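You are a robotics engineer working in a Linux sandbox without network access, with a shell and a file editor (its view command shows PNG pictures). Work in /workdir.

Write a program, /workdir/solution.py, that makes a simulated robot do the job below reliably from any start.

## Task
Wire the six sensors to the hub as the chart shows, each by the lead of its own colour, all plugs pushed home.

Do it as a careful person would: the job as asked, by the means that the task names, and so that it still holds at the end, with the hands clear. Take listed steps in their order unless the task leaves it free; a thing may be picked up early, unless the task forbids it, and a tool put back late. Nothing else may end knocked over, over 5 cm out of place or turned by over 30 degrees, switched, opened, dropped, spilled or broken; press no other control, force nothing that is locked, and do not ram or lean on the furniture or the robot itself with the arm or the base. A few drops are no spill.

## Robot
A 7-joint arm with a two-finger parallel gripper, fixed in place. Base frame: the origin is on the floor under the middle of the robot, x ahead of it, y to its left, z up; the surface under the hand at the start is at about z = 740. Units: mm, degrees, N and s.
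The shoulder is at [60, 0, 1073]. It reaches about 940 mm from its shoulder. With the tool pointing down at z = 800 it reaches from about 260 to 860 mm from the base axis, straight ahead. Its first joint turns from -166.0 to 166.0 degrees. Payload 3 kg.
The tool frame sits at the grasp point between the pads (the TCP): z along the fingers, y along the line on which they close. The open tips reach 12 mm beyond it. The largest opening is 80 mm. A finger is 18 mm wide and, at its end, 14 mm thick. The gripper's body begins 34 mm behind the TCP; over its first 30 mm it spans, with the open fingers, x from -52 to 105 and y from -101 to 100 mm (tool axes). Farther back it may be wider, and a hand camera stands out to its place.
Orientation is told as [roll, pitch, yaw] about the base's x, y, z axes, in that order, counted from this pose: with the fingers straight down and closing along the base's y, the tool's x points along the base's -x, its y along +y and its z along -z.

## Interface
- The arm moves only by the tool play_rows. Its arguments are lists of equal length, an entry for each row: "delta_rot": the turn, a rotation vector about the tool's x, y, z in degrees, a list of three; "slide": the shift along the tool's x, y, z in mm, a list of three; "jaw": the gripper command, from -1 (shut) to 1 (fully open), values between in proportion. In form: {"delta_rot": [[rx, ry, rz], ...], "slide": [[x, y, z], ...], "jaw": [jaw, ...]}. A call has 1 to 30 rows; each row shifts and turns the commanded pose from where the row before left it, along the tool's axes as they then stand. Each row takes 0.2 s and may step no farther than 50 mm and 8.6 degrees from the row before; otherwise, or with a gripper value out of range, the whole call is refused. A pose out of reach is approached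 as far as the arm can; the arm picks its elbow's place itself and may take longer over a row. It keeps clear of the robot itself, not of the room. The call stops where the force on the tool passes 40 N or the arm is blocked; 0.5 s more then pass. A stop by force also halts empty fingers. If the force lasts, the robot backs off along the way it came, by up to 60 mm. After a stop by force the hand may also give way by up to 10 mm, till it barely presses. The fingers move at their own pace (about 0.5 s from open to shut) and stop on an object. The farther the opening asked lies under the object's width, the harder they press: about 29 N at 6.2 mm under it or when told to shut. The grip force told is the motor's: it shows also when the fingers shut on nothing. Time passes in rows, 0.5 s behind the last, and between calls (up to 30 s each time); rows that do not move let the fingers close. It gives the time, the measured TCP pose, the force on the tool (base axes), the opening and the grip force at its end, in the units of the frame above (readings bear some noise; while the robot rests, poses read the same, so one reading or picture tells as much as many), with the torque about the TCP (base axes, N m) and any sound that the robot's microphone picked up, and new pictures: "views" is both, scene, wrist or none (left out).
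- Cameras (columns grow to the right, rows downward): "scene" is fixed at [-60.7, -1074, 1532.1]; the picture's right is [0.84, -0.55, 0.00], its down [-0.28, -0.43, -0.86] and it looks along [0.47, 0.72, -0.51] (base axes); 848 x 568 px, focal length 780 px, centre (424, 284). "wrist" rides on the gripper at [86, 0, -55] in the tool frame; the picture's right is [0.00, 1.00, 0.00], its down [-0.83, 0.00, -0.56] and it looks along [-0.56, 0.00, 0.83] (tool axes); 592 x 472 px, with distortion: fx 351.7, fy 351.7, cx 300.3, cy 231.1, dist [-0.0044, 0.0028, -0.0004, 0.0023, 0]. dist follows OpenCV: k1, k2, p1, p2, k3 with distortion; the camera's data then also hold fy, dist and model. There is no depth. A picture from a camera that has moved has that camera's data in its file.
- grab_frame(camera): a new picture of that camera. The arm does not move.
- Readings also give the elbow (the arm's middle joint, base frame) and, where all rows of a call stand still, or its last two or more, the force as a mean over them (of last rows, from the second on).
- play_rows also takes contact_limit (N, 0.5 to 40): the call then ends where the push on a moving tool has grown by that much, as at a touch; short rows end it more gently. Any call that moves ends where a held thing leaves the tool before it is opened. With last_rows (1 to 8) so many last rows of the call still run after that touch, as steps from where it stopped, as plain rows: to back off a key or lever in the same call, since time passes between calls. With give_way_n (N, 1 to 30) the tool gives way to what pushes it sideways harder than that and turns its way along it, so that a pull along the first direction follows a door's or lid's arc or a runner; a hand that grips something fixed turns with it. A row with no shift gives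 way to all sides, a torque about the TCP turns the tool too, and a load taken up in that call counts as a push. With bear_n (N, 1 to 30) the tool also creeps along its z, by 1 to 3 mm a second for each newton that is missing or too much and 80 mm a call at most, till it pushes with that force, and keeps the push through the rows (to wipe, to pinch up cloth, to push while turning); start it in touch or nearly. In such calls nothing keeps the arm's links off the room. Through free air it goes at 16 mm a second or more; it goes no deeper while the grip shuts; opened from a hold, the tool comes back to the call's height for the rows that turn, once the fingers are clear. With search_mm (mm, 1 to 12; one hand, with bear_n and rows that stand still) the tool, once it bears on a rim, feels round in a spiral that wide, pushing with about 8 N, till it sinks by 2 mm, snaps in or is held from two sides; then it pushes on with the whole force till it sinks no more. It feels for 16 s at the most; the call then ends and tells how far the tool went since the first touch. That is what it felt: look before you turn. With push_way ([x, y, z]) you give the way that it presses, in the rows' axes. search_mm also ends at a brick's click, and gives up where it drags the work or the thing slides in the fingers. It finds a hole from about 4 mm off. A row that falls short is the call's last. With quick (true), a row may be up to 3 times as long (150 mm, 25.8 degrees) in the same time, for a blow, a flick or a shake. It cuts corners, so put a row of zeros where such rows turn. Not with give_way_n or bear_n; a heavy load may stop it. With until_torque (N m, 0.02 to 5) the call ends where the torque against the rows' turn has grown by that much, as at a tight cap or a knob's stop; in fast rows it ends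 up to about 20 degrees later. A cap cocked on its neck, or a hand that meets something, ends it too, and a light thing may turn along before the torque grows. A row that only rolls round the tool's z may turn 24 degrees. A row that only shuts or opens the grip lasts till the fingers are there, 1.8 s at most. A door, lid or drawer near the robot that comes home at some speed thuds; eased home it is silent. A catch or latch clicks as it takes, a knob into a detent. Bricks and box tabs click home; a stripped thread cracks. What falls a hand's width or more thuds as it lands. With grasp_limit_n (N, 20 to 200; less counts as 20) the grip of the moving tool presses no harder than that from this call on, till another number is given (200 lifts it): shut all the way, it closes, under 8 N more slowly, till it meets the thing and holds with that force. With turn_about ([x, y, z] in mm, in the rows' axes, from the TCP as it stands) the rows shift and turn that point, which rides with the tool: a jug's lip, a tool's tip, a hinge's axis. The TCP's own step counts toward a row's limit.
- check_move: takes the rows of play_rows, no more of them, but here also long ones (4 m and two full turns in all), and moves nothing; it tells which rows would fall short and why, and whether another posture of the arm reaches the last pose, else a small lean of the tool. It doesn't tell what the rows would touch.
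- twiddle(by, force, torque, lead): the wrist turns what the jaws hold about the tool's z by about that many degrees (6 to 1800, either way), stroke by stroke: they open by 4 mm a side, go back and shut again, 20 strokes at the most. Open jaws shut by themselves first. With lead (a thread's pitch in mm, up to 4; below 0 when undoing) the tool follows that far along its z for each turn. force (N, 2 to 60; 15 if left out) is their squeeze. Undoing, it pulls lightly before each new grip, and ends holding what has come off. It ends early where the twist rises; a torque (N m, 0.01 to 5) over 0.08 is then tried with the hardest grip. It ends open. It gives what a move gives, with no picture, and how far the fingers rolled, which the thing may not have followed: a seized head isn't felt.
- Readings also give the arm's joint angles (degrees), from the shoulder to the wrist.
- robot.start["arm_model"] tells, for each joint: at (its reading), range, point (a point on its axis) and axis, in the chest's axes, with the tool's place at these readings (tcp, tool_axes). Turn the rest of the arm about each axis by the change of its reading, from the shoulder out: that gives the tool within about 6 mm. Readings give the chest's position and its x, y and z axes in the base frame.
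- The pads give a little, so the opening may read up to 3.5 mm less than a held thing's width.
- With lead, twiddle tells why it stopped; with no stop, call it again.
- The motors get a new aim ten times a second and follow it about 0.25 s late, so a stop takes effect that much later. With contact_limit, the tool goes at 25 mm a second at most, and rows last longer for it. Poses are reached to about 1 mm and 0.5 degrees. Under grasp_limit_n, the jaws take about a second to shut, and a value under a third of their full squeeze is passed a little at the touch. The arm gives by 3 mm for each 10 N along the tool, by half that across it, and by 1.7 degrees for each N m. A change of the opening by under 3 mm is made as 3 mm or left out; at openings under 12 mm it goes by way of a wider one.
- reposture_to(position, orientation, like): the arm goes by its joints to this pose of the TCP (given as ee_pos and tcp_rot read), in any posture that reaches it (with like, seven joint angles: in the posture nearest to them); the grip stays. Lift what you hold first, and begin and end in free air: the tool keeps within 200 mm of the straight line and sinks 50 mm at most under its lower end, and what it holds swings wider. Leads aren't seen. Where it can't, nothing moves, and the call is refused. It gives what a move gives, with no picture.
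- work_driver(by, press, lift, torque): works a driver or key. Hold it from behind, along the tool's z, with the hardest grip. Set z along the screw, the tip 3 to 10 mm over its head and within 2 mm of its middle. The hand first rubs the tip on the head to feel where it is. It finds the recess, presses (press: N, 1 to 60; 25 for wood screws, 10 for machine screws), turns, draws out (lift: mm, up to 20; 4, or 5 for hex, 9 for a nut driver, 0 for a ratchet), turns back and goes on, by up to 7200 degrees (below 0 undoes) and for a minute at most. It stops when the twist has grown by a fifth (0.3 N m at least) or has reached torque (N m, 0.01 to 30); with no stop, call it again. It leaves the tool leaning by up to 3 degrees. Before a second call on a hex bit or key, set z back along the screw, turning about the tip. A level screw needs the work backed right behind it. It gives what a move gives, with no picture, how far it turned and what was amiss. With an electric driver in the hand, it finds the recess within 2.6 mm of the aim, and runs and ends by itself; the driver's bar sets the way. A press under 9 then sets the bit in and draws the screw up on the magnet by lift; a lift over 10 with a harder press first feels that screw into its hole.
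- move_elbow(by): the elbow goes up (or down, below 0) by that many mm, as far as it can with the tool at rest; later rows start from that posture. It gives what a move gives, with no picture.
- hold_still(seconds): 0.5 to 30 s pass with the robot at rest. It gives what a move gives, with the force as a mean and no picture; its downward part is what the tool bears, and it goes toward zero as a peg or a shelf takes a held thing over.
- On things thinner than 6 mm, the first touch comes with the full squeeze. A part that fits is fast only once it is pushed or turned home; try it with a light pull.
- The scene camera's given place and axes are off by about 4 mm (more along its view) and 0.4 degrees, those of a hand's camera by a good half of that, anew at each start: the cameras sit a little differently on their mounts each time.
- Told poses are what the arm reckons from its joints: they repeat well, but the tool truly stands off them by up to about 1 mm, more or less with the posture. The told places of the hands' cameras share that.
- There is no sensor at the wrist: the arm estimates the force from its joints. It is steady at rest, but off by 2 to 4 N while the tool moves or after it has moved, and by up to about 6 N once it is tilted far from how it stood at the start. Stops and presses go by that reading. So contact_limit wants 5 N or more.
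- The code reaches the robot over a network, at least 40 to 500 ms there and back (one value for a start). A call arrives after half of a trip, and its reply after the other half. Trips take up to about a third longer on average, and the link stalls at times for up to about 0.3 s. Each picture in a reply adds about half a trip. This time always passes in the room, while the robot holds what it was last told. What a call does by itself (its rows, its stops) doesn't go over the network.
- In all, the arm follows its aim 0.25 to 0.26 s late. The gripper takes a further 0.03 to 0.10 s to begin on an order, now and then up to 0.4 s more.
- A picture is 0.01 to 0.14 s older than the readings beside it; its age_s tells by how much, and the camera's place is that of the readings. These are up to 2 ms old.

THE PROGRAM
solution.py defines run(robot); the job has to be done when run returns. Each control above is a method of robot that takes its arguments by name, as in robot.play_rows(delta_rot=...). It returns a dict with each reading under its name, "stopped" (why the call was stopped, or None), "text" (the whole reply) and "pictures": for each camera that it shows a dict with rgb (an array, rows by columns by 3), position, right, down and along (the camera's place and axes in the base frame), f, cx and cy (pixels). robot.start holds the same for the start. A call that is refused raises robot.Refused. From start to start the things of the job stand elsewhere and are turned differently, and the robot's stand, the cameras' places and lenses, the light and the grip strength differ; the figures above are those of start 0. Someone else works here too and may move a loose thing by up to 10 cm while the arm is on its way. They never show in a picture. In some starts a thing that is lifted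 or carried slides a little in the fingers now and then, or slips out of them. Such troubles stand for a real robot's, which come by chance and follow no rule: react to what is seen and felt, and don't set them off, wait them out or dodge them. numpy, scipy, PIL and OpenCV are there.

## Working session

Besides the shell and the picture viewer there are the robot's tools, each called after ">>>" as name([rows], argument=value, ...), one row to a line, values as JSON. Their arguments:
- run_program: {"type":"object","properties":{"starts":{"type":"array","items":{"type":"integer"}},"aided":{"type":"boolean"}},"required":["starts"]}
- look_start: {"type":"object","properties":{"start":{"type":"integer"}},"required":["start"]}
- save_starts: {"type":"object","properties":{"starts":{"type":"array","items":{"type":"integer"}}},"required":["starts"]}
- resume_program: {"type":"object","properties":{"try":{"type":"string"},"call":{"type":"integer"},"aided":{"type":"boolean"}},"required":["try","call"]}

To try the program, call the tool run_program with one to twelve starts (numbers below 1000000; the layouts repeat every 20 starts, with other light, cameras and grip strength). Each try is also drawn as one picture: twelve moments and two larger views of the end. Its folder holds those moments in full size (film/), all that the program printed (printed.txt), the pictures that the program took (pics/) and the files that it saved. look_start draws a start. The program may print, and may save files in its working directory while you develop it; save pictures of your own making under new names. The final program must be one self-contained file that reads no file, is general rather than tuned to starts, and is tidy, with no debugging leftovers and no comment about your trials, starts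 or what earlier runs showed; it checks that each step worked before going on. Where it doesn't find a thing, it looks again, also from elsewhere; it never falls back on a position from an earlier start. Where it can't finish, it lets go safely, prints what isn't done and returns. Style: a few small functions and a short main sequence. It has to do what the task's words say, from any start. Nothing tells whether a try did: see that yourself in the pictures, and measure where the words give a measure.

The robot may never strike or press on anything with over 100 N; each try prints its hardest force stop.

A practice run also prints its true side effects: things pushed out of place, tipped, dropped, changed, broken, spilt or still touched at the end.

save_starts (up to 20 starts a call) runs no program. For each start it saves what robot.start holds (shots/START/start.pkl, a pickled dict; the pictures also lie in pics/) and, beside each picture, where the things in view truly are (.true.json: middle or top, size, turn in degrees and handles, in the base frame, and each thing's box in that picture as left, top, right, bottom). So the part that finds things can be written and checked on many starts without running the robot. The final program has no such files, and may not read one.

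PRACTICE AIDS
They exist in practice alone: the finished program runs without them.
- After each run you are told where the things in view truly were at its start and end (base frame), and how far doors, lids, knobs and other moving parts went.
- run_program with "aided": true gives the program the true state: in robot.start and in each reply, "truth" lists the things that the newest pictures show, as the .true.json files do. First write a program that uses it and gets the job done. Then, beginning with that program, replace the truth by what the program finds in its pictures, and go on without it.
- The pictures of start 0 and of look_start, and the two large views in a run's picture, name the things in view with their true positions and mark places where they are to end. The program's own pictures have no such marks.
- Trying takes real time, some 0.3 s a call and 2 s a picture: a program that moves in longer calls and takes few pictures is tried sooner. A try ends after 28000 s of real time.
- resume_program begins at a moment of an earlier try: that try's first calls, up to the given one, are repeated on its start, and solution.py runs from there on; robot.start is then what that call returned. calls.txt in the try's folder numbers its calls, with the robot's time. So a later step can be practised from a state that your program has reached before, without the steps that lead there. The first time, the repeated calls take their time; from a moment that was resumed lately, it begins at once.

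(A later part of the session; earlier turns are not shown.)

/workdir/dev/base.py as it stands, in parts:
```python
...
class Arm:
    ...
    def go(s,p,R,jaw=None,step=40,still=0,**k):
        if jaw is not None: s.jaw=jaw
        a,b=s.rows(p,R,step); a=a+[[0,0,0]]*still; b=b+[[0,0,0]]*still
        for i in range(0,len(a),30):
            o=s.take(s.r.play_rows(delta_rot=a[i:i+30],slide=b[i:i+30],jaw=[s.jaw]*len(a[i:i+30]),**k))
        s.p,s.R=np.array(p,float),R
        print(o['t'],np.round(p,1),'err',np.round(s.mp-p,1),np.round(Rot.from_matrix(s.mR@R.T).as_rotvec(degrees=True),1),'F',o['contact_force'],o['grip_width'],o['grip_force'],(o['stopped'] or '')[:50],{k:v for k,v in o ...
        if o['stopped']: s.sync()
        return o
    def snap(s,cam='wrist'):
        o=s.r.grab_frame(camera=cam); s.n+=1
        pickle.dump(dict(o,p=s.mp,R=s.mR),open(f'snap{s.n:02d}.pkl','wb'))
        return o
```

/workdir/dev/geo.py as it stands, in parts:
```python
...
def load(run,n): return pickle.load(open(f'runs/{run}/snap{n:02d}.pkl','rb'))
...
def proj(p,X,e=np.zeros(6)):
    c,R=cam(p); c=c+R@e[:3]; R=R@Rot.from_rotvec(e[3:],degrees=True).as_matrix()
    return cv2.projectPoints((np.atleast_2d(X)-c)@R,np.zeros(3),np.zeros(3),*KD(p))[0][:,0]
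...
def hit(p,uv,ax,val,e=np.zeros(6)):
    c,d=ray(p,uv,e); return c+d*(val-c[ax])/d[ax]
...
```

```bash
cd /workdir; cat runs/003*/printed.txt | sed "s/'size': \[15.0, 15.0, 52.0\], //"
```

```text
{'name': 'white plug', 'centre': [645.0, -248.0, 747.0], 'yaw': -74.0, 'tilt': 90, 'foot_top_z': [740.0, 755.0]}
2.5 [ 641.2 -249.1  835.3] err [-0.4  0.  -0.3] [ 0.2 -0.   0.2] F [-0.1, -1.1, -0.8] 30.0 0.0  {}
4.7 [ 641.2 -249.1  785.3] err [ 0.4  0.2 -0.3] [-0.2  0.3 -0. ] F [-1.4, -0.4, -1.4] 30.0 0.1  {}
6.7 [ 641.2 -249.1  755.3] err [ 0.2 -0.3  0.5] [-0.2  0.3 -0.1] F [-0.5, -1.1, -1.5] 30.0 0.1  {}
7.8 [ 641.2 -249.1  755.3] err [ 0.   0.1 -0.3] [ 0.1  0.  -0.1] F [0.1, -1.0, -1.5] 13.9 29.3  {}
9.0 [ 641.2 -249.1  795.3] err [-0.1  0.2 -0.3] [ 0.1  0.  -0.1] F [-0.6, -1.8, -1.7] 13.9 28.7  {}
11.6 [ 676.  -375.9  790.8] err [ 0.   0.2 -0.5] [0.1 0.1 0.1] F [-0.7, 0.3, -0.3] 13.9 28.9  {}
{'name': 'white plug', 'centre': [680.0, -376.0, 783.0], 'yaw': -90.0, 'tilt': 90, 'foot_top_z': [775.0, 791.0]}
14.2 [ 694.  -375.9  790.8] err [ 0.1 -0.2 -0.3] [0.2 0.1 0.2] F [-0.7, -0.8, -0.5] 13.9 29.7  {}
15.5 [ 697.  -375.9  790.8] err [-0.5  0.6 -0.9] [0.2 0.3 0.3] F [-3.0, 0.1, -1.7] 13.9 29.5  {}
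16.9 [ 699.  -375.9  790.8] err [-1.7  0.5 -0.8] [0.2 0.3 0.2] F [-4.6, 0.0, -1.6] 13.9 28.6  {}
18.3 [ 701.  -375.9  790.8] err [-2.8  0.4 -0.8] [0.3 0.4 0.3] F [-9.2, 2.6, -0.4] 13.9 29.2  {}
19.7 [ 703.  -375.9  790.8] err [-3.2  0.5 -0.9] [0.3 0.4 0.3] F [-10.1, 2.5, -0.3] 13.9 28.8  {}
21.0 [ 705.  -375.9  790.8] err [-4.3  0.5 -0.9] [0.4 0.5 0.3] F [-14.1, 3.5, 0.2] 13.9 29.1  {}
22.4 [ 707.  -375.9  790.8] err [-2.8  0.6 -1. ] [0.3 0.4 0.2] F [-8.7, 2.0, -1.3] 13.9 28.8  {'heard': 'snap'}
23.9 [ 709.  -375.9  790.8] err [-4.2  0.7 -0.8] [0.4 0.4 0.2] F [-14.9, 4.0, 0.1] 13.9 29.1  {}
{'name': 'white plug', 'centre': [709.0, -375.0, 783.0], 'yaw': -90.0, 'tilt': 88, 'foot_top_z': [774.0, 792.0]}
25.7 [ 704.  -375.9  790.8] err [ 0.7  0.8 -0.9] [0.2 0.2 0.2] F [-0.6, 1.2, -3.8] 13.9 29.5  {}
26.9 [ 704.  -375.9  790.8] err [ 0.  -0.1  0.1] [-0.1 -0.2  0.2] F [-1.7, -0.4, -1.0] 24.0 0.0  {}
28.4 [ 684.  -375.9  850.8] err [-0.6  0.  -0.1] [ 0.  -0.1  0.1] F [-0.9, -0.6, -1.4] 24.0 0.1  {}
{'name': 'white plug', 'centre': [709.0, -375.0, 782.0], 'yaw': -89.0, 'tilt': 89, 'foot_top_z': [774.0, 791.0]}
{'name': 'white plug', 'centre': [628.0, -182.0, 748.0], 'yaw': -59.0, 'tilt': 90, 'foot_top_z': [739.0, 756.0]}
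31.2 [ 624.6 -184.1  835.3] err [-0.3  0.2 -0.1] [-0.1 -0.1 -0. ] F [-0.9, -0.5, -0.7] 30.0 0.1  {}
33.4 [ 624.6 -184.1  785.3] err [-0.2  0.1 -0.3] [0.  0.  0.1] F [0.0, -0.3, -0.4] 30.0 0.0  {}
35.4 [ 624.6 -184.1  755.3] err [-0.2 -0.2  0.3] [0.  0.  0.1] F [-0.3, -1.4, 0.0] 30.0 0.1  {}
36.6 [ 624.6 -184.1  755.3] err [-0.3 -0.   0.3] [ 0.1 -0.1  0.1] F [0.1, -1.1, 0.1] 14.2 28.7  {}
37.5 [ 624.6 -184.1  795.3] err [-0.7  0.4 -0.7] [-0.   0.   0.2] F [-0.9, -0.7, -1.9] 14.2 29.0  {}
39.9 [ 676.  -102.2  790.8] err [-0.6  0.3  0. ] [ 0.1 -0.3  0.1] F [-1.5, -1.1, -2.1] 14.2 29.0  {}
{'name': 'white plug', 'centre': [680.0, -102.0, 783.0], 'yaw': -89.0, 'tilt': 90, 'foot_top_z': [774.0, 792.0]}
43.5 [ 710.  -102.2  790.8] err [-5.   0.9 -0.5] [0.2 0.1 0.2] F [-18.9, 1.8, 1.4] 14.2 29.3  {'heard': 'snap'}
dth: 14.2
grip_force: 29.3
joint angles: [13.8, 41.9, -20.0, 110.7, 51.7, 17.1, -47.7]
elbow: [328.0, 37.0, 1256.1]
joints allow a turn about the tool's z of: [170.0, -240.0]
chest position: [-0.5, 0.1, 1072.9]
chest axes: [[1.0, 0.0, 0.0005], [0.0, 1.0, -0.0001], [-0.0005, 0.0001, 1.0]]
heard: snap
{'name': 'white plug', 'centre': [709.0, -101.0, 782.0], 'yaw': -89.0, 'tilt': 90, 'foot_top_z': [773.0, 791.0]}
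45.3 [ 704.  -102.2  790.8] err [ 0.9  0.9 -0.7] [ 0.1 -0.3  0.2] F [0.0, 0.6, -3.1] 14.2 28.4  {}
46.5 [ 704.  -102.2  790.8] err [ 0.3  0.  -0.6] [ 0.1 -0.3  0.2] F [-0.4, -0.9, -1.9] 24.0 0.0  {}
48.0 [ 684.  -102.2  850.8] err [-0.1  0.  -0.8] [ 0.  -0.   0.2] F [0.7, -0.2, -0.7] 24.0 0.0  {}
{'name': 'white plug', 'centre': [709.0, -101.0, 782.0], 'yaw': -89.0, 'tilt': 90, 'foot_top_z': [773.0, 791.0]}
{'name': 'yellow plug', 'centre': [667.0, -472.0, 748.0], 'yaw': -113.0, 'tilt': 90, 'foot_top_z': [740.0, 755.0]}
51.6 [ 663.3 -470.4  835.3] err [ 0.2 -0.1 -0.2] [0.2 0.  0.2] F [-1.6, -1.1, -0.1] 30.0 0.0  {}
53.8 [ 663.3 -470.4  785.3] err [1.  0.  0.2] [-0.1  0.2 -0.1] F [-1.3, -0.2, -2.5] 30.0 0.0  {}
55.8 [ 663.3 -470.4  755.3] err [-0.  -0.7  0.3] [-0.1  0.2 -0.1] F [0.3, -1.8, -1.1] 30.0 0.1  {}
57.0 [ 663.3 -470.4  755.3] err [ 0.1 -0.5  0.2] [-0.   0.1 -0. ] F [0.4, -1.8, -0.9] 13.9 28.8  {}
58.0 [ 663.3 -470.4  795.3] err [ 0.4 -0.4 -0.8] [-0.   0.2 -0. ] F [0.5, -1.9, -1.6] 13.9 28.7  {}
61.6 [ 676.  -215.9  790.8] err [0.5 0.2 0.1] [-0.1  0.1  0.2] F [-0.8, -1.5, -1.9] 13.9 29.2  {'heard': 'pop'}
{'name': 'yellow plug', 'centre': [680.0, -216.0, 783.0], 'yaw': -90.0, 'tilt': 92, 'foot_top_z': [774.0, 792.0]}
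65.2 [ 710.  -215.9  790.8] err [-4.9  0.6 -1.3] [0.1 0.6 0.2] F [-17.7, 4.7, 1.9] 13.9 29.0  {'heard': 'snap'}
dth: 13.9
grip_force: 29.0
joint angles: [2.6, 45.2, -20.7, 103.9, 50.7, 23.1, -55.9]
elbow: [339.9, -16.1, 1240.9]
joints allow a turn about the tool's z of: [180.0, -220.0]
chest position: [-0.5, 0.1, 1072.9]
chest axes: [[1.0, 0.0, 0.0005], [0.0, 1.0, -0.0001], [-0.0005, 0.0001, 1.0]]
heard: snap
{'name': 'yellow plug', 'centre': [709.0, -215.0, 782.0], 'yaw': -89.0, 'tilt': 91, 'foot_top_z': [774.0, 790.0]}
67.0 [ 704.  -215.9  790.8] err [ 1.   0.7 -1.4] [-0.1  0.2  0.2] F [0.1, -0.1, -3.3] 13.9 28.6  {}
68.2 [ 704.  -215.9  790.8] err [ 0.9  0.5 -0.2] [-0.1  0.2  0.2] F [-0.1, -0.3, -1.9] 24.0 0.1  {}
69.7 [ 684.  -215.9  850.8] err [ 1.3  0.1 -0.3] [-0.1  0.2  0.2] F [-0.7, -0.6, -1.6] 24.0 0.1  {}
{'name': 'yellow plug', 'centre': [709.0, -215.0, 782.0], 'yaw': -89.0, 'tilt': 91, 'foot_top_z': [773.0, 790.0]}
{'name': 'yellow plug', 'centre': [637.0, -531.0, 748.0], 'yaw': -142.0, 'tilt': 90, 'foot_top_z': [739.0, 756.0]}
72.9 [ 634.5 -527.8  835.3] err [ 0.7 -0.2 -0.6] [0.1 0.1 0.1] F [0.8, -0.2, 0.0] 30.0 0.0  {}
75.1 [ 634.5 -527.8  785.3] err [ 1.3 -0.1 -0.5] [-0.1  0.   0.2] F [-0.6, -0.5, -1.2] 30.0 0.0  {}
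77.1 [ 634.5 -527.8  755.3] err [ 1.4  0.2 -0.5] [-0.1  0.   0.2] F [0.0, 0.0, -0.3] 30.0 0.0  {}
78.2 [ 634.5 -527.8  755.3] err [ 1.2  0.2 -0.6] [-0.1  0.   0.2] F [-0.2, 0.0, -0.3] 14.2 28.9  {}
79.4 [ 634.5 -527.8  795.3] err [ 1.1  0.1 -0.5] [-0.1  0.   0.2] F [-0.3, -0.9, -2.0] 14.2 28.7  {}
82.8 [ 676.  -296.   790.8] err [ 0.7  0.2 -0.1] [ 0.1  0.3 -0.2] F [0.1, -1.4, -2.4] 14.2 28.7  {}
{'name': 'yellow plug', 'centre': [681.0, -296.0, 783.0], 'yaw': -91.0, 'tilt': 90, 'foot_top_z': [775.0, 792.0]}
85.4 [ 694.  -296.   790.8] err [0.5 0.3 0.3] [-0.2 -0.1  0.3] F [-1.3, 0.1, -2.3] 14.2 29.1  {}
86.8 [ 697.  -296.   790.8] err [-0.4  1.  -1.2] [-0.   0.1  0.5] F [-4.8, 1.7, -3.1] 14.2 28.9  {}
88.1 [ 699.  -296.   790.8] err [-1.4  1.  -1.4] [-0.   0.1  0.4] F [-7.5, 1.7, -2.2] 14.2 28.8  {}
89.5 [ 701.  -296.   790.8] err [-1.8  1.1 -1.3] [-0.   0.2  0.5] F [-9.4, 2.4, -2.1] 14.2 29.1  {}
90.9 [ 703.  -296.   790.8] err [-3.2  0.9 -1.2] [-0.   0.2  0.4] F [-12.8, 2.6, -1.4] 14.2 29.1  {}
92.3 [ 705.  -296.   790.8] err [-1.8  0.8 -1.2] [-0.   0.2  0.5] F [-9.9, 2.2, -2.2] 14.2 29.0  {'heard': 'snap'}
93.7 [ 707.  -296.   790.8] err [-2.3  1.  -1.2] [-0.   0.1  0.4] F [-10.5, 2.1, -1.8] 14.2 28.3  {}
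95.1 [ 709.  -296.   790.8] err [-4.3  1.  -1.2] [-0.   0.2  0.4] F [-14.8, 3.0, -0.9] 14.2 29.2  {}
{'name': 'yellow plug', 'centre': [709.0, -295.0, 782.0], 'yaw': -90.0, 'tilt': 89, 'foot_top_z': [773.0, 791.0]}
96.9 [ 704.  -296.   790.8] err [ 0.7  1.  -1.3] [-0.1 -0.   0.4] F [-0.7, 0.2, -4.4] 14.2 28.9  {}
98.0 [ 704.  -296.   790.8] err [0.7 0.4 0.2] [-0.1  0.  -0. ] F [-1.9, -0.3, -1.8] 24.0 0.1  {}
99.6 [ 684.  -296.   850.8] err [ 0.6  0.1 -0.2] [-0.1  0.  -0. ] F [-0.1, -1.9, -2.0] 24.0 0.1  {}
{'name': 'yellow plug', 'centre': [709.0, -295.0, 782.0], 'yaw': -90.0, 'tilt': 89, 'foot_top_z': [773.0, 791.0]}
```

```bash
cd /workdir; python3 -c "
import pickle,cv2,numpy as np,glob
f=sorted(glob.glob('runs/003_start0/**/snap*.pkl',recursive=True))
I=[list(pickle.load(open(x,'rb'))['pictures'].values())[0]['rgb'][:,:,::-1] for x in f]
W=[i for i in I if i.shape[0]==472]; S=[cv2.resize(i[220:520,350:726],(592,472),interpolation=cv2.INTER_CUBIC) for i in I if i.shape[0]!=472]
print(len(W),len(S))
cv2.imwrite('v/a.png',np.vstack([np.hstack([W[2],W[3],W[4]]),np.hstack(S[:3])]))
"
```

```text
20 4
```

View /workdir/v/a.png

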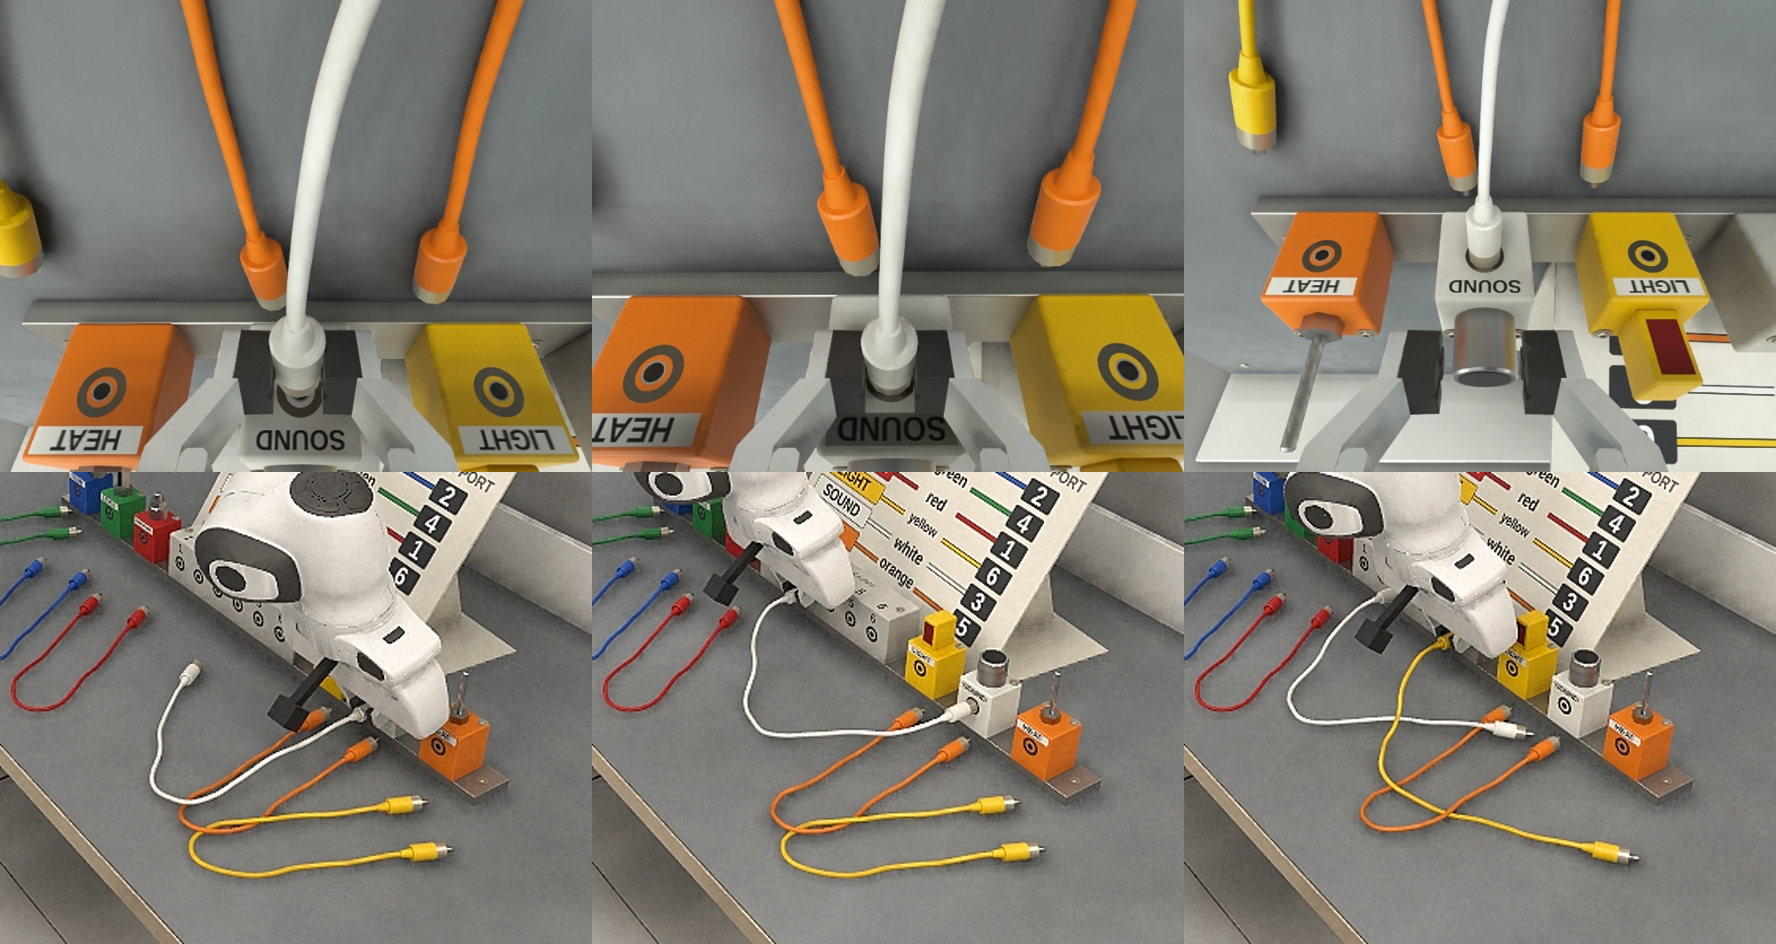

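```bash
cd /workdir; cat > dev/col.py <<'EOF'
from geo import *
np.set_printoptions(precision=2,suppress=True,linewidth=150)
import collections
D=collections.defaultdict(list)
for i in range(20):
    d=pickle.load(open(f'shots/{i}/start.pkl','rb'))
    for c in ['wrist','scene']:
        p=d['pictures'][c]; hsv=cv2.cvtColor(cv2.GaussianBlur(p['rgb'],(0,0),.7).astype(np.float32)/255,cv2.COLOR_RGB2HSV)
        m=(hsv[...,1]>.5)&(hsv[...,2]>.2)
        D[c].append(np.histogram((hsv[...,0][m]+20)%360-20,np.arange(-20,250,4))[0])
        if c=='wrist': print(i,np.median(p['rgb'][50:300,300:].reshape(-1,3),0),np.percentile(hsv[:300,:,1],[50,80]),end=' | ')
for c in D: print(); print(c,{int(a):int(b) for a,b in zip(np.arange(-20,250,4),np.sum(D[c],0)) if b>30})
HUE=dict(blue=222,green=138,red=358,yellow=48,orange=24); Y=dict(blue=335,green=255,red=175,yellow=-175,orange=-335)
import itertools
def reach(p,R):
    z=R[:,2]; w=p-207*z-[60,0,1073]; a=w@z; return np.hypot(np.sqrt(w@w-a*a)-88,a)
R0=np.diag([-1.,1,-1])
def ori(yaw,lean,roll=0): return Rot.from_euler('ZXY',[yaw,roll,-lean],degrees=True).as_matrix()@R0
rigs=[]
for i in range(20):
    d=pickle.load(open(f'shots/{i}/start.pkl','rb')); p=d['pictures']['scene']
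    hsv=cv2.cvtColor(cv2.GaussianBlur(p['rgb'],(0,0),.7).astype(np.float32)/255,cv2.COLOR_RGB2HSV); B=[]
    for c,h in HUE.items():
        m=((abs((hsv[...,0]-h+180)%360-180)<(25 if h>100 and h<300 else 12))&(hsv[...,1]>.45)&(hsv[...,2]>.12)).astype(np.uint8)
        m=cv2.morphologyEx(cv2.morphologyEx(m,cv2.MORPH_CLOSE,np.ones((7,7))),cv2.MORPH_OPEN,np.ones((9,9)))
        n,l,s,ce=cv2.connectedComponentsWithStats(m)
        B+=[(Y[c],hit(p,q,2,785)[:2]) for q in ce[1:]]
    best=[]
    for a,b in itertools.combinations(B,2):
        if a[0]*b[0]>0: continue
        v=(a[1]-b[1])/(a[0]-b[0])
        if abs(np.linalg.norm(v)-1)>.1: continue
        inl=[q for q in B if np.linalg.norm(a[1]+v*(q[0]-a[0])-q[1])<25]
        if len(inl)>len(best): best=inl
    v,o=np.polyfit([q[0] for q in best],[q[1] for q in best],1); yaw=np.degrees(np.arctan2(-v[0],v[1])); v/=np.linalg.norm(v); u=np.array([v[1],-v[0]]); o=o-22*u
    rigs.append([*o,yaw])
    rr=[[round(reach(np.r_[o+y*v-18*u,790],ori(yaw,l))) for l in (18,25)] for y in(335,-335)]
    seen=set()
    for c in ['scene','wrist']:
        for t in json.load(open(f'shots/{i}/pics/000_{c}.true.json'))['things']:
            if 'plug' in t['name']: q=np.array(t['centre'][:2])-o; seen.add((int(q@v),t['name'][0],int(q@u),int((t['yaw']+180-yaw)%180-90),round(reach(np.r_[t['centre'][:2],755],ori((t['yaw']+180-yaw)%180-90+yaw,20)))))
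    print(i,len(best),o.round(),round(yaw),rr,' '.join(f'{s[1]}({s[2]},{s[0]},{s[3]})'+('!%d'%s[4] if s[4]>700 else '') for s in sorted(seen)[::-1]))
np.save('dev/rigs.npy',rigs)
EOF
python3 dev/col.py
cat > dev/hand.py <<'EOF'
from geo import *
import itertools
ims=[]
for i in (4,5,8,10,12,13):
    d=pickle.load(open(f'shots/{i}/start.pkl','rb')); p=d['pictures']['scene']; T=np.array(d['ee_pos']); R=np.diag([-1.,1,-1])
    c=proj(p,T+[-20,0,50])[0]; M=np.array([[2.5,0,250-2.5*c[0]],[0,2.5,220-2.5*c[1]]])
    im=cv2.warpAffine(p['rgb'][:,:,::-1],M,(500,440),flags=cv2.INTER_CUBIC)
    for lo,hi in [((-20,-101,-64),(20,101,-34)),((-52,-14,-100),(-24,14,-55)),((74,-14,-80),(112,14,-47)),((-9,40,-8),(9,54,12)),((-9,-54,-8),(9,-40,12))]:
        V=np.array(list(itertools.product(*zip(lo,hi))),float); uv=proj(p,T+V@R.T)@M[:,:2].T+M[:,2]
        for a in range(8):
            for b in (1,2,4):
                if not a&b: cv2.line(im,tuple(uv[a].astype(int)),tuple(uv[a|b].astype(int)),(0,0,255),1)
    ims.append(im)
cv2.imwrite('v/a.png',np.vstack([np.hstack(ims[:3]),np.hstack(ims[3:])]))
EOF
python3 dev/hand.py
```

```text
0 [123. 127. 129.] [0.05 0.06] | 1 [117. 114. 111.] [0.04 0.08] | 2 [126. 140. 150.] [0.11 0.16] | 3 [92. 96. 98.] [0.04 0.07] | 4 [113. 118. 125.] [0.1  0.12] | 5 [ 96.  98. 104.] [0.1  0.11] | 6 [142. 144. 141.] [0.05 0.06] | 7 [105. 105. 105.] [0.04 0.05] | 8 [105. 103. 103.] [0.03 0.09] | 9 [111. 105. 104.] [0.07 0.09] | 10 [118. 124. 132.] [0.11 0.13] | 11 [107. 110. 109.] [0.04 0.05] | 12 [107. 107. 109.] [0.04 0.05] | 13 [123. 137. 147.] [0.14 0.16] | 14 [119. 126. 132.] [0.09 0.1 ] | 15 [125. 140. 147.] [0.14 0.15] | 16 [112. 113. 116.] [0.04 0.04] | 17 [107. 110. 112.] [0.05 0.07] | 18 [119. 119. 121.] [0.04 0.05] | 19 [120. 124. 127.] [0.06 0.07] |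 
wrist {-8: 122, -4: 6937, 0: 46713, 4: 1639, 8: 354, 12: 217, 16: 2161, 20: 27897, 24: 37529, 28: 660, 32: 416, 36: 1784, 40: 17757, 44: 35141, 48: 13499, 52: 225, 124: 51, 128: 1151, 132: 6688, 136: 9063, 140: 3435, 144: 184, 148: 69, 208: 657, 212: 76, 216: 2042, 220: 30013, 224: 965}

scene {-8: 180, -4: 4792, 0: 40407, 4: 5011, 8: 587, 12: 285, 16: 2930, 20: 24864, 24: 28397, 28: 463, 32: 569, 36: 3438, 40: 14997, 44: 36740, 48: 11518, 120: 84, 124: 1352, 128: 4844, 132: 15439, 136: 9131, 140: 963, 144: 51, 188: 37, 192: 33, 196: 32, 200: 45, 204: 5531, 208: 52863, 212: 22894, 216: 2144, 220: 40573, 224: 7381, 228: 141}
0 5 [ 697. -143.] 1 [[508, 494], [663, 650]] g(12,377,-22) g(-11,317,-22) b(-92,260,28) b(-61,203,28) r(-82,146,27) r(-52,90,27) w(-71,-42,14) w(-54,-103,14) y(-37,-327,-24) y(-67,-385,-26)
1 5 [599. 357.] 46 [[513, 499], [648, 635]] g(-55,359,14) g(-39,298,12) b(-131,220,-31) b(-162,163,-29) r(-57,150,2) r(-62,84,0) w(-55,16,-20) w(-83,-42,-25) y(-71,-279,32) y(-37,-332,32)
2 5 [658. 429.] 46 [[601, 586], [716, 702]] g(-31,270,-18) b(-137,222,-13) g(-52,210,-18) b(-152,160,-13) r(-38,63,10) r(-27,0,10) w(-63,-74,9) w(-55,-137,6) y(-74,-331,12) y(-61,-394,12)!729
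3 5 [695. 316.] 45 [[528, 513], [737, 724]] g(-161,363,31) g(-126,309,31) b(-58,221,9) b(-48,159,9) r(-79,71,-11) r(-91,8,-11) w(-62,-43,-35) w(-98,-96,-35) y(-55,-279,-7) y(-61,-342,-6)!710
4 5 [631. 301.] 46 [[478, 464], [676, 664]] g(-29,377,-28) g(-59,321,-28) b(-62,262,-14) b(-78,200,-14) r(-51,113,16) r(-34,52,16) w(-94,-34,24) w(-68,-93,24) y(-172,-242,-3) y(-177,-306,-3)
5 5 [630. 455.] 45 [[615, 600], [691, 677]] g(-75,276,13) g(-60,215,13) b(-135,200,-29) b(-167,145,-29) r(-71,140,-25) r(-98,82,-25) w(-19,62,-29) w(-50,5,-29) y(-92,-283,-16) y(-110,-345,-16)
6 5 [584. 358.] 46 [[506, 492], [635, 622]] g(-92,255,0) b(-156,205,-1) g(-91,189,-4) r(-20,166,-33) b(-163,140,-4) r(-54,112,-32) w(-130,-5,16) w(-112,-67,16) y(-129,-317,2) y(-125,-380,2)
7 5 [659. 284.] 46 [[479, 465], [703, 691]] g(-24,383,12) g(-11,320,12) b(-113,233,2) b(-111,168,2) r(-61,129,4) r(-56,66,4) w(-51,-23,-4) w(-56,-87,-4) y(-90,-278,20) y(-67,-338,20)
8 4 [587. 405.] 47 [[541, 527], [651, 638]] g(-166,281,-2) b(-17,226,10) g(-168,216,-2) b(-6,164,4) r(-34,76,-24) r(-61,18,-26) w(-64,-33,-14) w(-80,-95,-14) y(-104,-279,9) y(-93,-342,9)
9 5 [554. 385.] 46 [[522, 508], [607, 594]] g(-17,358,4) g(-13,295,4) b(-112,205,17) b(-94,143,16) r(-52,89,-10) r(-47,25,-7) w(-51,-36,-6) w(-59,-100,-6) y(-76,-266,-3) y(-79,-329,-3)
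10 5 [635. 326.] 45 [[504, 490], [679, 666]] g(-23,333,-30) g(-54,278,-30) b(-105,206,-3) b(-109,142,-3) r(-133,74,6) r(-126,8,5) w(-33,0,-13) w(-53,-61,-9) y(-91,-305,13) y(-76,-368,13)
11 5 [694. 315.] 46 [[521, 507], [740, 727]] g(-138,368,-26) g(-166,311,-26) b(-43,204,-19) b(-64,144,-19) r(-39,73,-25) r(-67,15,-25) w(-85,-59,-26) w(-113,-117,-26) y(-185,-193,4) y(-177,-257,3)
12 5 [631. 322.] 46 [[496, 482], [678, 665]] g(-48,370,3) g(-44,306,3) b(-100,231,-15) b(-116,169,-15) r(-31,64,-13) r(-47,3,-13) w(-120,-43,3) w(-117,-108,3) y(-147,-294,-3) y(-151,-357,-3)
13 5 [661. 414.] 46 [[591, 576], [715, 701]] g(-111,383,-21) g(-134,323,-21) b(-82,218,-25) b(-110,159,-25) r(-82,76,39) r(-41,28,34) w(-72,-37,-4) w(-90,-91,1) y(-142,-255,13) y(-126,-317,13)
14 5 [668. 354.] 46 [[542, 528], [715, 703]] g(-198,282,6) b(-41,228,15) g(-191,218,6) b(-24,166,15) r(-93,69,14) r(-76,8,14) w(-99,-63,-3) w(-103,-127,-3) y(-91,-308,20) y(-69,-368,20)!720
15 5 [669. 420.] 45 [[600, 586], [722, 708]] g(-12,418,-4) g(-17,354,-4) b(-115,205,-9) r(-28,179,-19) b(-125,142,-9) r(-49,118,-19) w(-147,-2,26) w(-118,-60,26) y(-93,-280,-21) y(-114,-340,-24)
16 5 [686. 317.] 46 [[520, 506], [732, 720]] g(-71,366,31) g(-52,309,-7) b(-28,214,-19) b(-51,154,-19) r(-8,100,-16) r(-26,38,-16) w(-66,-54,-13) w(-82,-116,-13) y(-185,-202,9) y(-175,-265,9)
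17 5 [624. 324.] 45 [[498, 484], [668, 655]] g(-151,312,-40) g(-193,263,-40) b(-42,217,10) b(-31,154,10) r(-125,45,17) w(-21,29,-1) r(-122,-7,10) w(-27,-33,-5) y(-204,-209,10) y(-192,-272,10)
18 5 [594. 353.] 46 [[506, 493], [642, 630]] g(-153,344,-18) g(-173,283,-18) b(-110,233,-6) b(-118,169,-6) r(-104,126,7) r(-96,63,7) w(-65,-54,27) w(-35,-112,25) y(-133,-301,-35) y(-170,-353,-35)
19 5 [589. 356.] 45 [[510, 496], [636, 623]] g(-35,360,0) g(-34,297,0) b(-70,193,8) b(-59,130,8) r(-54,65,-5) r(-61,2,-5) w(-25,-69,-16) w(-43,-130,-16) y(-110,-336,2) y(-107,-401,2)
```

View /workdir/v/a.png

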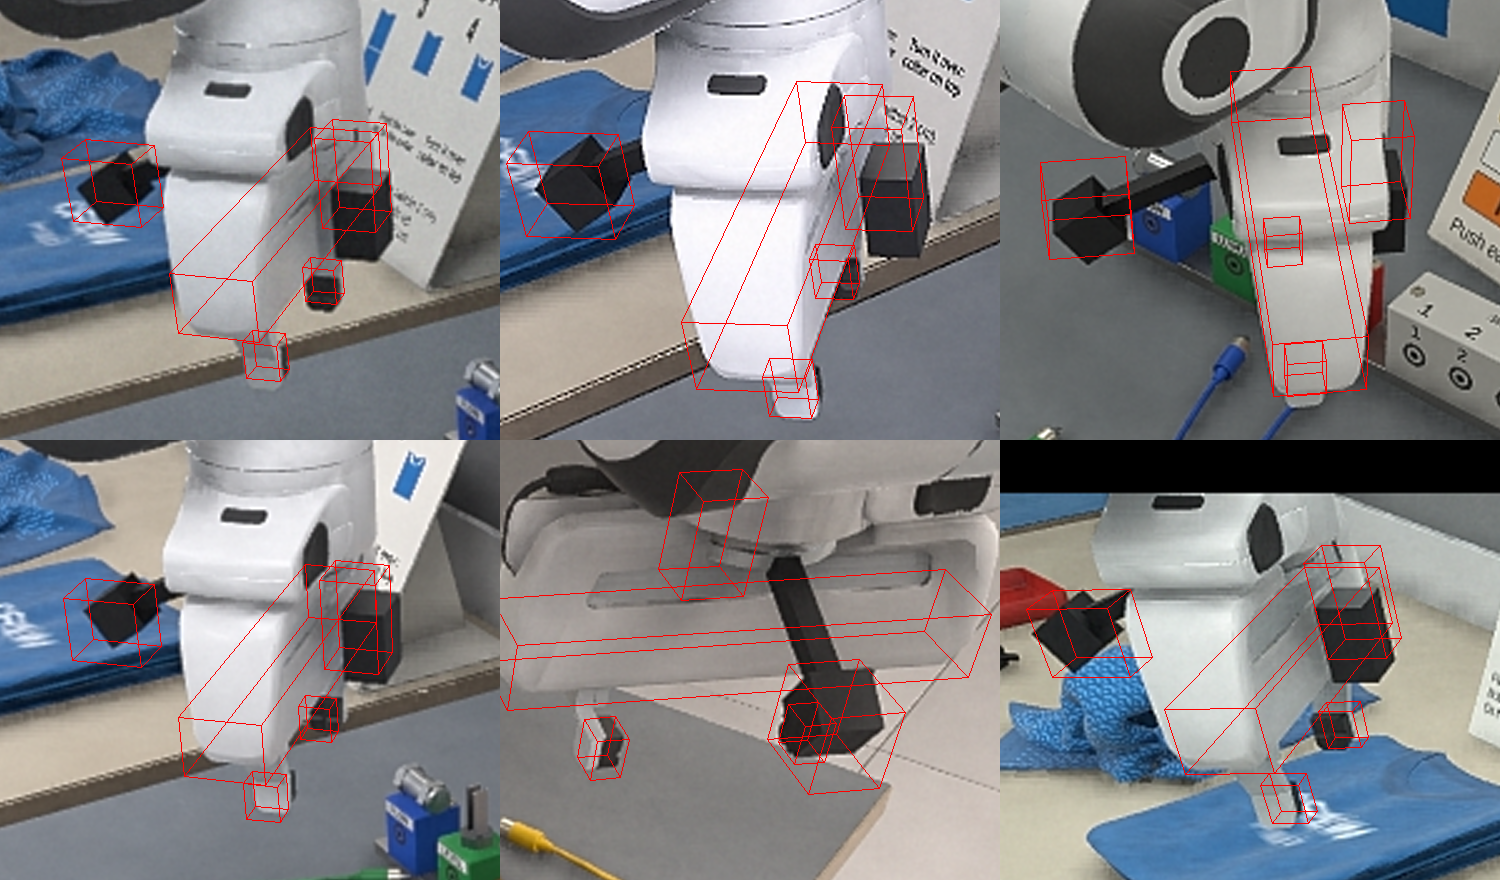

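```bash
cd /workdir; cat > dev/rigfit.py <<'EOF'
from geo import *
np.set_printoptions(precision=1,suppress=True,linewidth=150)
S=np.array([335,255,175,95,57,19,-19,-57,-95,-175,-255,-335.])
def pts(r): a=np.radians(r[2]); return np.c_[r[0]-S*np.sin(a),r[1]+S*np.cos(a),S*0+782.5]
g=np.arange(-14,14.1,.5); rr=np.hypot(*np.meshgrid(g,g)); T=cv2.GaussianBlur(1-((rr<3.5)|((rr>6)&(rr<9.5))).astype(np.float32),(0,0),1.5)
def reach(p,R):
    z=R[:,2]; w=p-207*z-[60,0,1073]; a=w@z; return np.hypot(np.sqrt(w@w-a*a)-88,a)
R0=np.diag([-1.,1,-1])
def ori(yaw,lean,roll=0): return Rot.from_euler('ZXY',[yaw,roll,-lean],degrees=True).as_matrix()@R0
out=[]
for i,r in enumerate(np.load('dev/rigs.npy')):
    d=pickle.load(open(f'shots/{i}/start.pkl','rb')); a=np.radians(r[2]); u=np.array([np.cos(a),np.sin(a)]); w=r[:2]-d['pictures']['scene']['position'][:2]
    r[:2]+=30*w/np.linalg.norm(w)
    for span,ids in((50,[0,1,2,9,10,11]),(28,range(12))):
        obs=[]
        for c,p in d['pictures'].items():
            a=np.radians(r[2]); v=np.array([-np.sin(a),np.cos(a),0]); g=np.arange(-span,span+.1,.5); A,B=np.meshgrid(g,g)
            for k in ids:
                X=pts(r)[k]+A[...,None]*v+B[...,None]*[0,0,1]; uv=proj(p,X.reshape(-1,3)).reshape(*A.shape,2).astype(np.float32)
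                m=cv2.matchTemplate(cv2.remap(p['rgb'].max(2),uv[...,0],uv[...,1],1).astype(np.float32),T,cv2.TM_CCOEFF_NORMED)
                _,s,_,l=cv2.minMaxLoc(m)
                if s>.6: obs.append((p,k,uv[l[1]+28,l[0]+28],1 if c=='wrist' else .2))
        f=least_squares(lambda r:np.concatenate([(proj(p,pts(r)[k])[0]-uv)*w for p,k,uv,w in obs]),r,loss='cauchy'); r=f.x
    a=np.radians(r[2]); u=np.array([np.cos(a),np.sin(a),0]); H=pts(r)[-1]; out.append(r)
    def rc(l,ro):
        R=ori(r[2],l,-ro); return round(reach(H-21*u-7*R[:,2],R))
    print(i,len(obs),sum(o[3]==1 for o in obs),r,H,round(np.linalg.norm(H-[60,0,1073])),[[rc(l,ro) for ro in(0,15,30)] for l in(20,30,45,60)])
np.save('dev/rigs2.npy',out)
EOF
python3 dev/rigfit.py
```

```text
0 21 11 [ 723.3 -122.1   -0. ] [ 723.2 -457.1  782.5] 856 [[655, 633, 619], [637, 620, 611], [621, 611, 609], [615, 609, 609]]
1 19 8 [599.4 358.6  44.8] [835.4 120.8 782.5] 837 [[636, 613, 599], [618, 600, 591], [603, 592, 590], [597, 591, 590]]Traceback (most recent call last):
  File "/workdir/dev/rigfit.py", line 23, in <module>
    f=least_squares(lambda r:np.concatenate([(proj(p,pts(r)[k])[0]-uv)*w for p,k,uv,w in obs]),r,loss='cauchy'); r=f.x
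    return func(*args, **kwargs)
    vector_fun = VectorFunction(
        fun_wrapped,
    ...<6 lines>...
        workers=workers
    )
    self._update_fun()
    ~~~~~~~~~~~~~~~~^^
    self.f = self.fun_wrapped(xp_copy(self.x))
             ~~~~~~~~~~~~~~~~^^^^^^^^^^^^^^^^^
    return np.atleast_1d(self.fun(x))
                         ~~~~~~~~^^^
    return self.f(x, *self.args, **self.kwargs)
           ~~~~~~^^^^^^^^^^^^^^^^^^^^^^^^^^^^^^
  File "/workdir/dev/rigfit.py", line 23, in <lambda>
    f=least_squares(lambda r:np.concatenate([(proj(p,pts(r)[k])[0]-uv)*w for p,k,uv,w in obs]),r,loss='cauchy'); r=f.x
                             ~~~~~~~~~~~~~~^^^^^^^^^^^^^^^^^^^^^^^^^^^^^^^^^^^^^^^^^^^^^^^^^^^
ValueError: need at least one array to concatenate
```

```bash
cd /workdir; python3 - <<'EOF'
s=open('dev/rigfit.py').read()
s=s.replace("    r[:2]+=30*w/np.linalg.norm(w)\n","""    r[:2]+=15*w/np.linalg.norm(w); r[2]=45*round(r[2]/45); a=np.radians(r[2]); v=np.array([-np.sin(a),np.cos(a),0])
    G=np.stack(np.meshgrid(np.arange(-44,45,2.),np.arange(-44,45,2.),[0]),-1).reshape(-1,3); th=np.arange(8)*np.pi/4; circ=np.cos(th)[:,None]*v+np.sin(th)[:,None]*[0,0,1]; sc=0
    for p in d['pictures'].values():
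        X=pts(r)[None,:,None,None]+G[:,None,None,None]+np.array([7.7,12])[:,None,None]*circ
        c,R=cam(p); q=(X-c)@R; uv=q[...,:2]/q[...,2:]*p['f']+[p['cx'],p['cy']]
        val=ndi.map_coordinates(np.log(p['rgb'].max(2)+10.),[uv[...,1],uv[...,0]],order=1,mode='nearest'); dd=val[:,:,1]-val[:,:,0]
        sc=sc+np.clip(dd.mean(-1)-.5*dd.std(-1),0,1).sum(1)
    r[:2]+=G[sc.argmax(),:2]
""").replace("((50,[0,1,2,9,10,11]),(28,range(12)))","((20,range(12)),)").replace("s>.6","s>.45")
open('dev/rigfit.py','w').write(s)
EOF
python3 dev/rigfit.py
```

```text
0 12 0 [ 709.  -132.4   -0.2] [ 707.7 -467.4  782.5] 850 [[649, 626, 612], [632, 614, 604], [616, 605, 603], [609, 604, 603]]
1 14 8 [599.1 358.5  44.8] [835.2 120.7 782.5] 837 [[635, 613, 599], [618, 600, 591], [602, 592, 590], [596, 590, 590]]
2 12 0 [658.5 436.7  45.1] [896.  200.4 782.5] 907 [[706, 685, 672], [687, 671, 662], [670, 661, 660], [663, 659, 661]]
3 19 7 [706.4 321.4  44.6] [941.5  82.7 782.5] 932 [[738, 712, 696], [721, 700, 688], [704, 690, 685], [697, 688, 685]]
4 22 10 [632.3 320.2  45.2] [869.9  84.  782.5] 864 [[668, 643, 627], [651, 631, 620], [635, 622, 618], [629, 621, 618]]
5 23 11 [631.  461.5  45. ] [868.  224.9 782.5] 888 [[683, 665, 653], [665, 650, 642], [648, 640, 640], [641, 639, 642]]
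6 10 10 [599.2 355.   45. ] [836.1 118.1 782.5] 837 [[636, 613, 599], [619, 601, 591], [603, 592, 590], [597, 591, 590]]
7 15 3 [670.  288.3  45.6] [909.2  53.7 782.5] 899 [[706, 679, 662], [690, 668, 655], [674, 659, 653], [668, 658, 654]]
8 12 9 [597.8 428.4  45. ] [834.7 191.5 782.5] 849 [[645, 625, 613], [626, 611, 603], [610, 602, 602], [604, 601, 603]]
9 15 3 [558.  391.3  45.6] [797.4 157.  782.5] 808 [[603, 582, 570], [586, 570, 562], [570, 562, 561], [565, 561, 562]]
10 10 10 [632.6 319.7  45.3] [870.6  83.9 782.5] 865 [[668, 643, 628], [652, 631, 621], [636, 623, 619], [630, 622, 619]]
11 15 3 [703.  321.   45.6] [942.5  86.7 782.5] 933 [[740, 714, 697], [723, 701, 689], [706, 692, 687], [699, 690, 687]]
12 20 8 [633.1 323.6  44.9] [869.6  86.3 782.5] 864 [[667, 642, 627], [650, 630, 620], [635, 622, 618], [628, 620, 618]]
13 24 12 [668.  426.1  45.2] [905.6 189.9 782.5] 914 [[713, 692, 679], [695, 678, 669], [677, 668, 666], [670, 666, 667]]
14 9 9 [668.1 354.3  44.8] [904.2 116.7 782.5] 900 [[703, 679, 664], [685, 666, 656], [669, 657, 653], [662, 655, 653]]
15 24 12 [666.1 425.1  45.3] [904.3 189.5 782.5] 913 [[712, 691, 677], [694, 677, 668], [676, 667, 665], [669, 665, 666]]
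16 17 5 [695.7 318.2  45.1] [933.1  81.9 782.5] 924 [[730, 704, 688], [713, 692, 680], [696, 682, 677], [689, 681, 677]]
17 21 9 [633.3 324.8  44.9] [869.8  87.5 782.5] 865 [[667, 643, 627], [651, 631, 620], [635, 622, 618], [628, 621, 618]]
18 14 2 [595.6 354.5  44.4] [829.9 115.  782.5] 831 [[629, 607, 593], [612, 594, 585], [596, 586, 584], [591, 585, 584]]
19 13 1 [592.6 358.5  44.9] [829.1 121.3 782.5] 831 [[630, 607, 593], [613, 594, 585], [597, 586, 584], [591, 585, 584]]
```

```bash
cd /workdir; sed -i "s/        print(o\['t'\],np.round(p,1)/        if s.loud or o['stopped'] or 'heard' in o: print(o['t'],np.round(p,1)/; s/s.n=0;/s.n=0; s.loud=False;/" dev/base.py; cat dev/base.py > solution.py; cat >> solution.py <<'EOF'
def tr(a,i):
    t=a.snap()['truth'][i]; print('   truth',t['centre'],t['yaw']+90,t['tilt']); return t
def grab(a,t,s=-4,skew=0,lean=22,jaw=-.3):
    c=np.array(t['centre']); yaw=t['yaw']+90
    u=np.array([np.cos(np.radians(yaw)),np.sin(np.radians(yaw)),0])
    g=c+s*u; g[2]=740.7+12*np.cos(np.radians(lean))+9*np.sin(np.radians(lean))
    a.go(g+[0,0,80],ori(yaw+skew,lean),jaw=jaw)
    a.go(g,a.R,step=10)
    a.go(a.p,a.R,jaw=-1); print('grip',a.o['grip_width'],a.o['contact_force'],a.p)
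def run(robot):
    a=Arm(robot)
    T=robot.start['truth']
    grab(a,T[10],skew=25,jaw=-.15); tr(a,10)
    a.go(a.p+[0,0,40],a.R)
    P=np.array([726-30,-295.5,782.5+7.7]); R=ori(0,22)
    a.go(P-[20,0,-20],R,step=25,still=2); tr(a,10)
    a.go(P-[20,0,0],R,step=25,still=2); tr(a,10)
    for dy,dz in ((0,0),(2,0),(3,0),(4,0),(-3,0),(0,2),(0,3),(0,-2),(0,-3)):
        print('offset',dy,dz); Q=P+[0,dy,dz]
        a.go(Q-[5,0,0],R); a.loud=True
        a.go(Q+[14,0,0],R,step=3,contact_limit=28)
        if (dy,dz)==(0,0):
            for d in (8,6,5,4,3,2,1,0): a.go(Q+[d,0,0],R,step=3,still=2)
        a.loud=False
        a.go(Q-[5,0,0],R,step=4)
    tr(a,10)
    a.go(P-[60,0,0],R); a.go(P-[60,150,34],R); a.go(a.p,R,jaw=-.3); a.go(a.p+[0,0,90],R)
    for i,s in ((5,-26),(8,-38),(13,-60)):
        grab(a,T[i],s=s,lean=15); tr(a,i)
        a.go(a.p+[-30,0,4],a.R,step=10); tr(a,i)
        a.go(a.p+[0,0,60],ori(0,15),step=15); tr(a,i); a.snap('scene')
        a.go(a.p+[-20,0,-58],a.R,step=10); a.go(a.p,a.R,jaw=-.3); a.go(a.p+[0,0,90],a.R); tr(a,i)
EOF
```

```text
(no output)
```

>>> run_program(starts=[0], aided=true)

```text
start 0: the program crashed; ended at 96 s after 66 calls; force stops 1, the hardest at 40 N; side effects: sr red lead is still touched; picture: runs/004_start0/film.png
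truly, at the start (base frame, mm): blue lead middle [507.0, 26.0, 743.0]; blue plug middle [599.0, 115.0, 747.0], turned -60.0 degrees; blue plug middle [631.0, 59.0, 747.0], turned -60.0 degrees; green lead middle [573.0, 248.0, 743.0]; green plug middle [701.0, 234.0, 747.0], turned -111.0 degrees; green plug middle [678.0, 174.0, 747.0], turned -111.0 degrees; red lead middle [519.0, -88.0, 743.0]; red plug middle [611.0, 1.0, 747.0], turned -61.0 degrees; red plug middle [643.0, -54.0, 747.0], turned -61.0 degrees; yellow lead middle [541.0, -448.0, 744.0]; yellow plug middle [667.0, -472.0, 747.0], turned -113.0 degrees; yellow plug middle [639.0, -530.0, 747.0], turned -115.0 degrees; white lead middle [517.0, -253.0, 743.0]; white plug middle [627.0, -187.0, 747.0], turned -74.0 degrees; white plug middle [645.0, -248.0, 747.0], turned -74.0 degrees; orange lead middle [566.0, -371.0, 745.0]
truly, at the end (base frame, mm): blue lead middle [507.0, 26.0, 743.0]; blue plug middle [599.0, 115.0, 747.0], turned -60.0 degrees; blue plug middle [631.0, 59.0, 747.0], turned -60.0 degrees; green lead middle [553.0, 250.0, 743.0]; green plug middle [700.0, 234.0, 747.0], turned -111.0 degrees; green plug middle [632.0, 180.0, 748.0], turned -94.0 degrees; red lead middle [519.0, -88.0, 743.0]; red plug middle [611.0, 1.0, 747.0], turned -61.0 degrees; red plug middle [643.0, -55.0, 747.0], turned -61.0 degrees; yellow lead middle [556.0, -412.0, 745.0]; yellow plug middle [653.0, -455.0, 748.0], turned -133.0 degrees; yellow plug middle [638.0, -534.0, 748.0], turned -140.0 degrees; white lead middle [517.0, -253.0, 743.0]; white plug middle [627.0, -187.0, 747.0], turned -74.0 degrees; white plug middle [645.0, -248.0, 747.0], turned -74.0 degrees; orange lead middle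 [565.0, -371.0, 744.0]
'pop'}
offset 3 0
36.7 [ 710.  -292.5  790.2] err [-6.4 -2.1  0.1] [-0.1  0.1 -0.4] F [-17.3, -0.7, -1.5] 14.2 29.2  {'heard': 'snap'}
38.5 [ 691.  -292.5  790.2] err [-0.3 -0.2  1.3] [-0.1 -0.6 -0.3] F [-0.1, -2.5, -1.3] 14.2 28.4  {'heard': 'pop'}
offset 4 0
41.7 [ 710.  -291.5  790.2] err [-6.4 -2.8 -0.1] [-0.2  0.1 -0.6] F [-14.0, -4.0, -2.5] 14.2 28.9  {'heard': 'snap'}
43.5 [ 691.  -291.5  790.2] err [-0.6  0.   1.1] [-0.1 -0.5 -0.2] F [-0.8, -1.6, -2.8] 14.2 29.0  {'heard': 'pop'}
offset -3 0
46.5 [ 710.  -298.5  790.2] err [-15.6  -0.7   1.9] [-0.2 -0.4 -0.3] F [-4.4, -0.8, -1.7] 14.2 28.9 stopped in row 6: the force on the tool changed by {}
offset 0 2
50.7 [ 710.  -295.5  792.2] err [-6.   0.4 -1.3] [ 0.3  0.6 -0.2] F [-18.8, 2.9, 0.5] 13.9 29.1  {'heard': 'snap'}
52.5 [ 691.  -295.5  792.2] err [ 0.6  0.5 -0.6] [ 0.1 -0.  -0.2] F [-1.2, 0.4, -1.5] 13.9 29.2  {'heard': 'pop'}
offset 0 3
55.7 [ 710.  -295.5  793.2] err [-5.9  0.5 -2. ] [ 0.3  0.5 -0.2] F [-17.8, 2.0, -1.3] 14.2 28.8  {'heard': 'snap'}
57.5 [ 691.  -295.5  793.2] err [ 0.5  0.3 -0.5] [ 0.1 -0.  -0.2] F [-0.3, -1.6, -1.5] 14.2 29.2  {'heard': 'pop'}
offset 0 -2
60.4 [ 710.  -295.5  788.2] err [-15.    0.    0.4] [ 0.   0.  -0.1] F [-3.7, -2.0, 0.0] 14.2 28.9 stopped in row 6: the force on the tool changed by {}
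offset 0 -3
64.5 [ 710.  -295.5  787.2] err [-15.4   0.3  -1. ] [0.1 0.3 0.1] F [-4.7, -0.3, 0.1] 14.2 29.1 stopped in row 6: the force on the tool changed by {}
   truth [697.0, -296.0, 778.0] 1.0 92
78.0 [653.7 183.3 754.6] err [ 1.2 -0.5 -0.3] [-0.2 -0.5 -0.1] F [-1.8, -0.4, 1.7] 28.1 0.0 stopped in row 8: the force on the tool passed its {}
grip 13.4 [-0.6, -1.0, 0.2] [654.9 182.8 754.3]
   truth [678.0, 174.0, 748.0] -20.0 90
   truth [648.0, 174.0, 751.0] -20.0 90
   truth [649.0, 183.0, 812.0] 0.0 90
   truth [632.0, 180.0, 748.0] -4.0 90
grip 3.4 [0.0, 0.6, -0.9] [609.76445113 -72.42276557 754.62048132]
Traceback (most recent call last):
  File "solution.py", line 57, in run
    grab(a,T[i],s=s,lean=15); tr(a,i)
                              ~~^^^^^
  File "solution.py", line 30, in tr
    t=a.snap()['truth'][i]; print('   truth',t['centre'],t['yaw']+90,t['tilt']); return t
                                                         ~^^^^^^^
KeyError: 'yaw'
```

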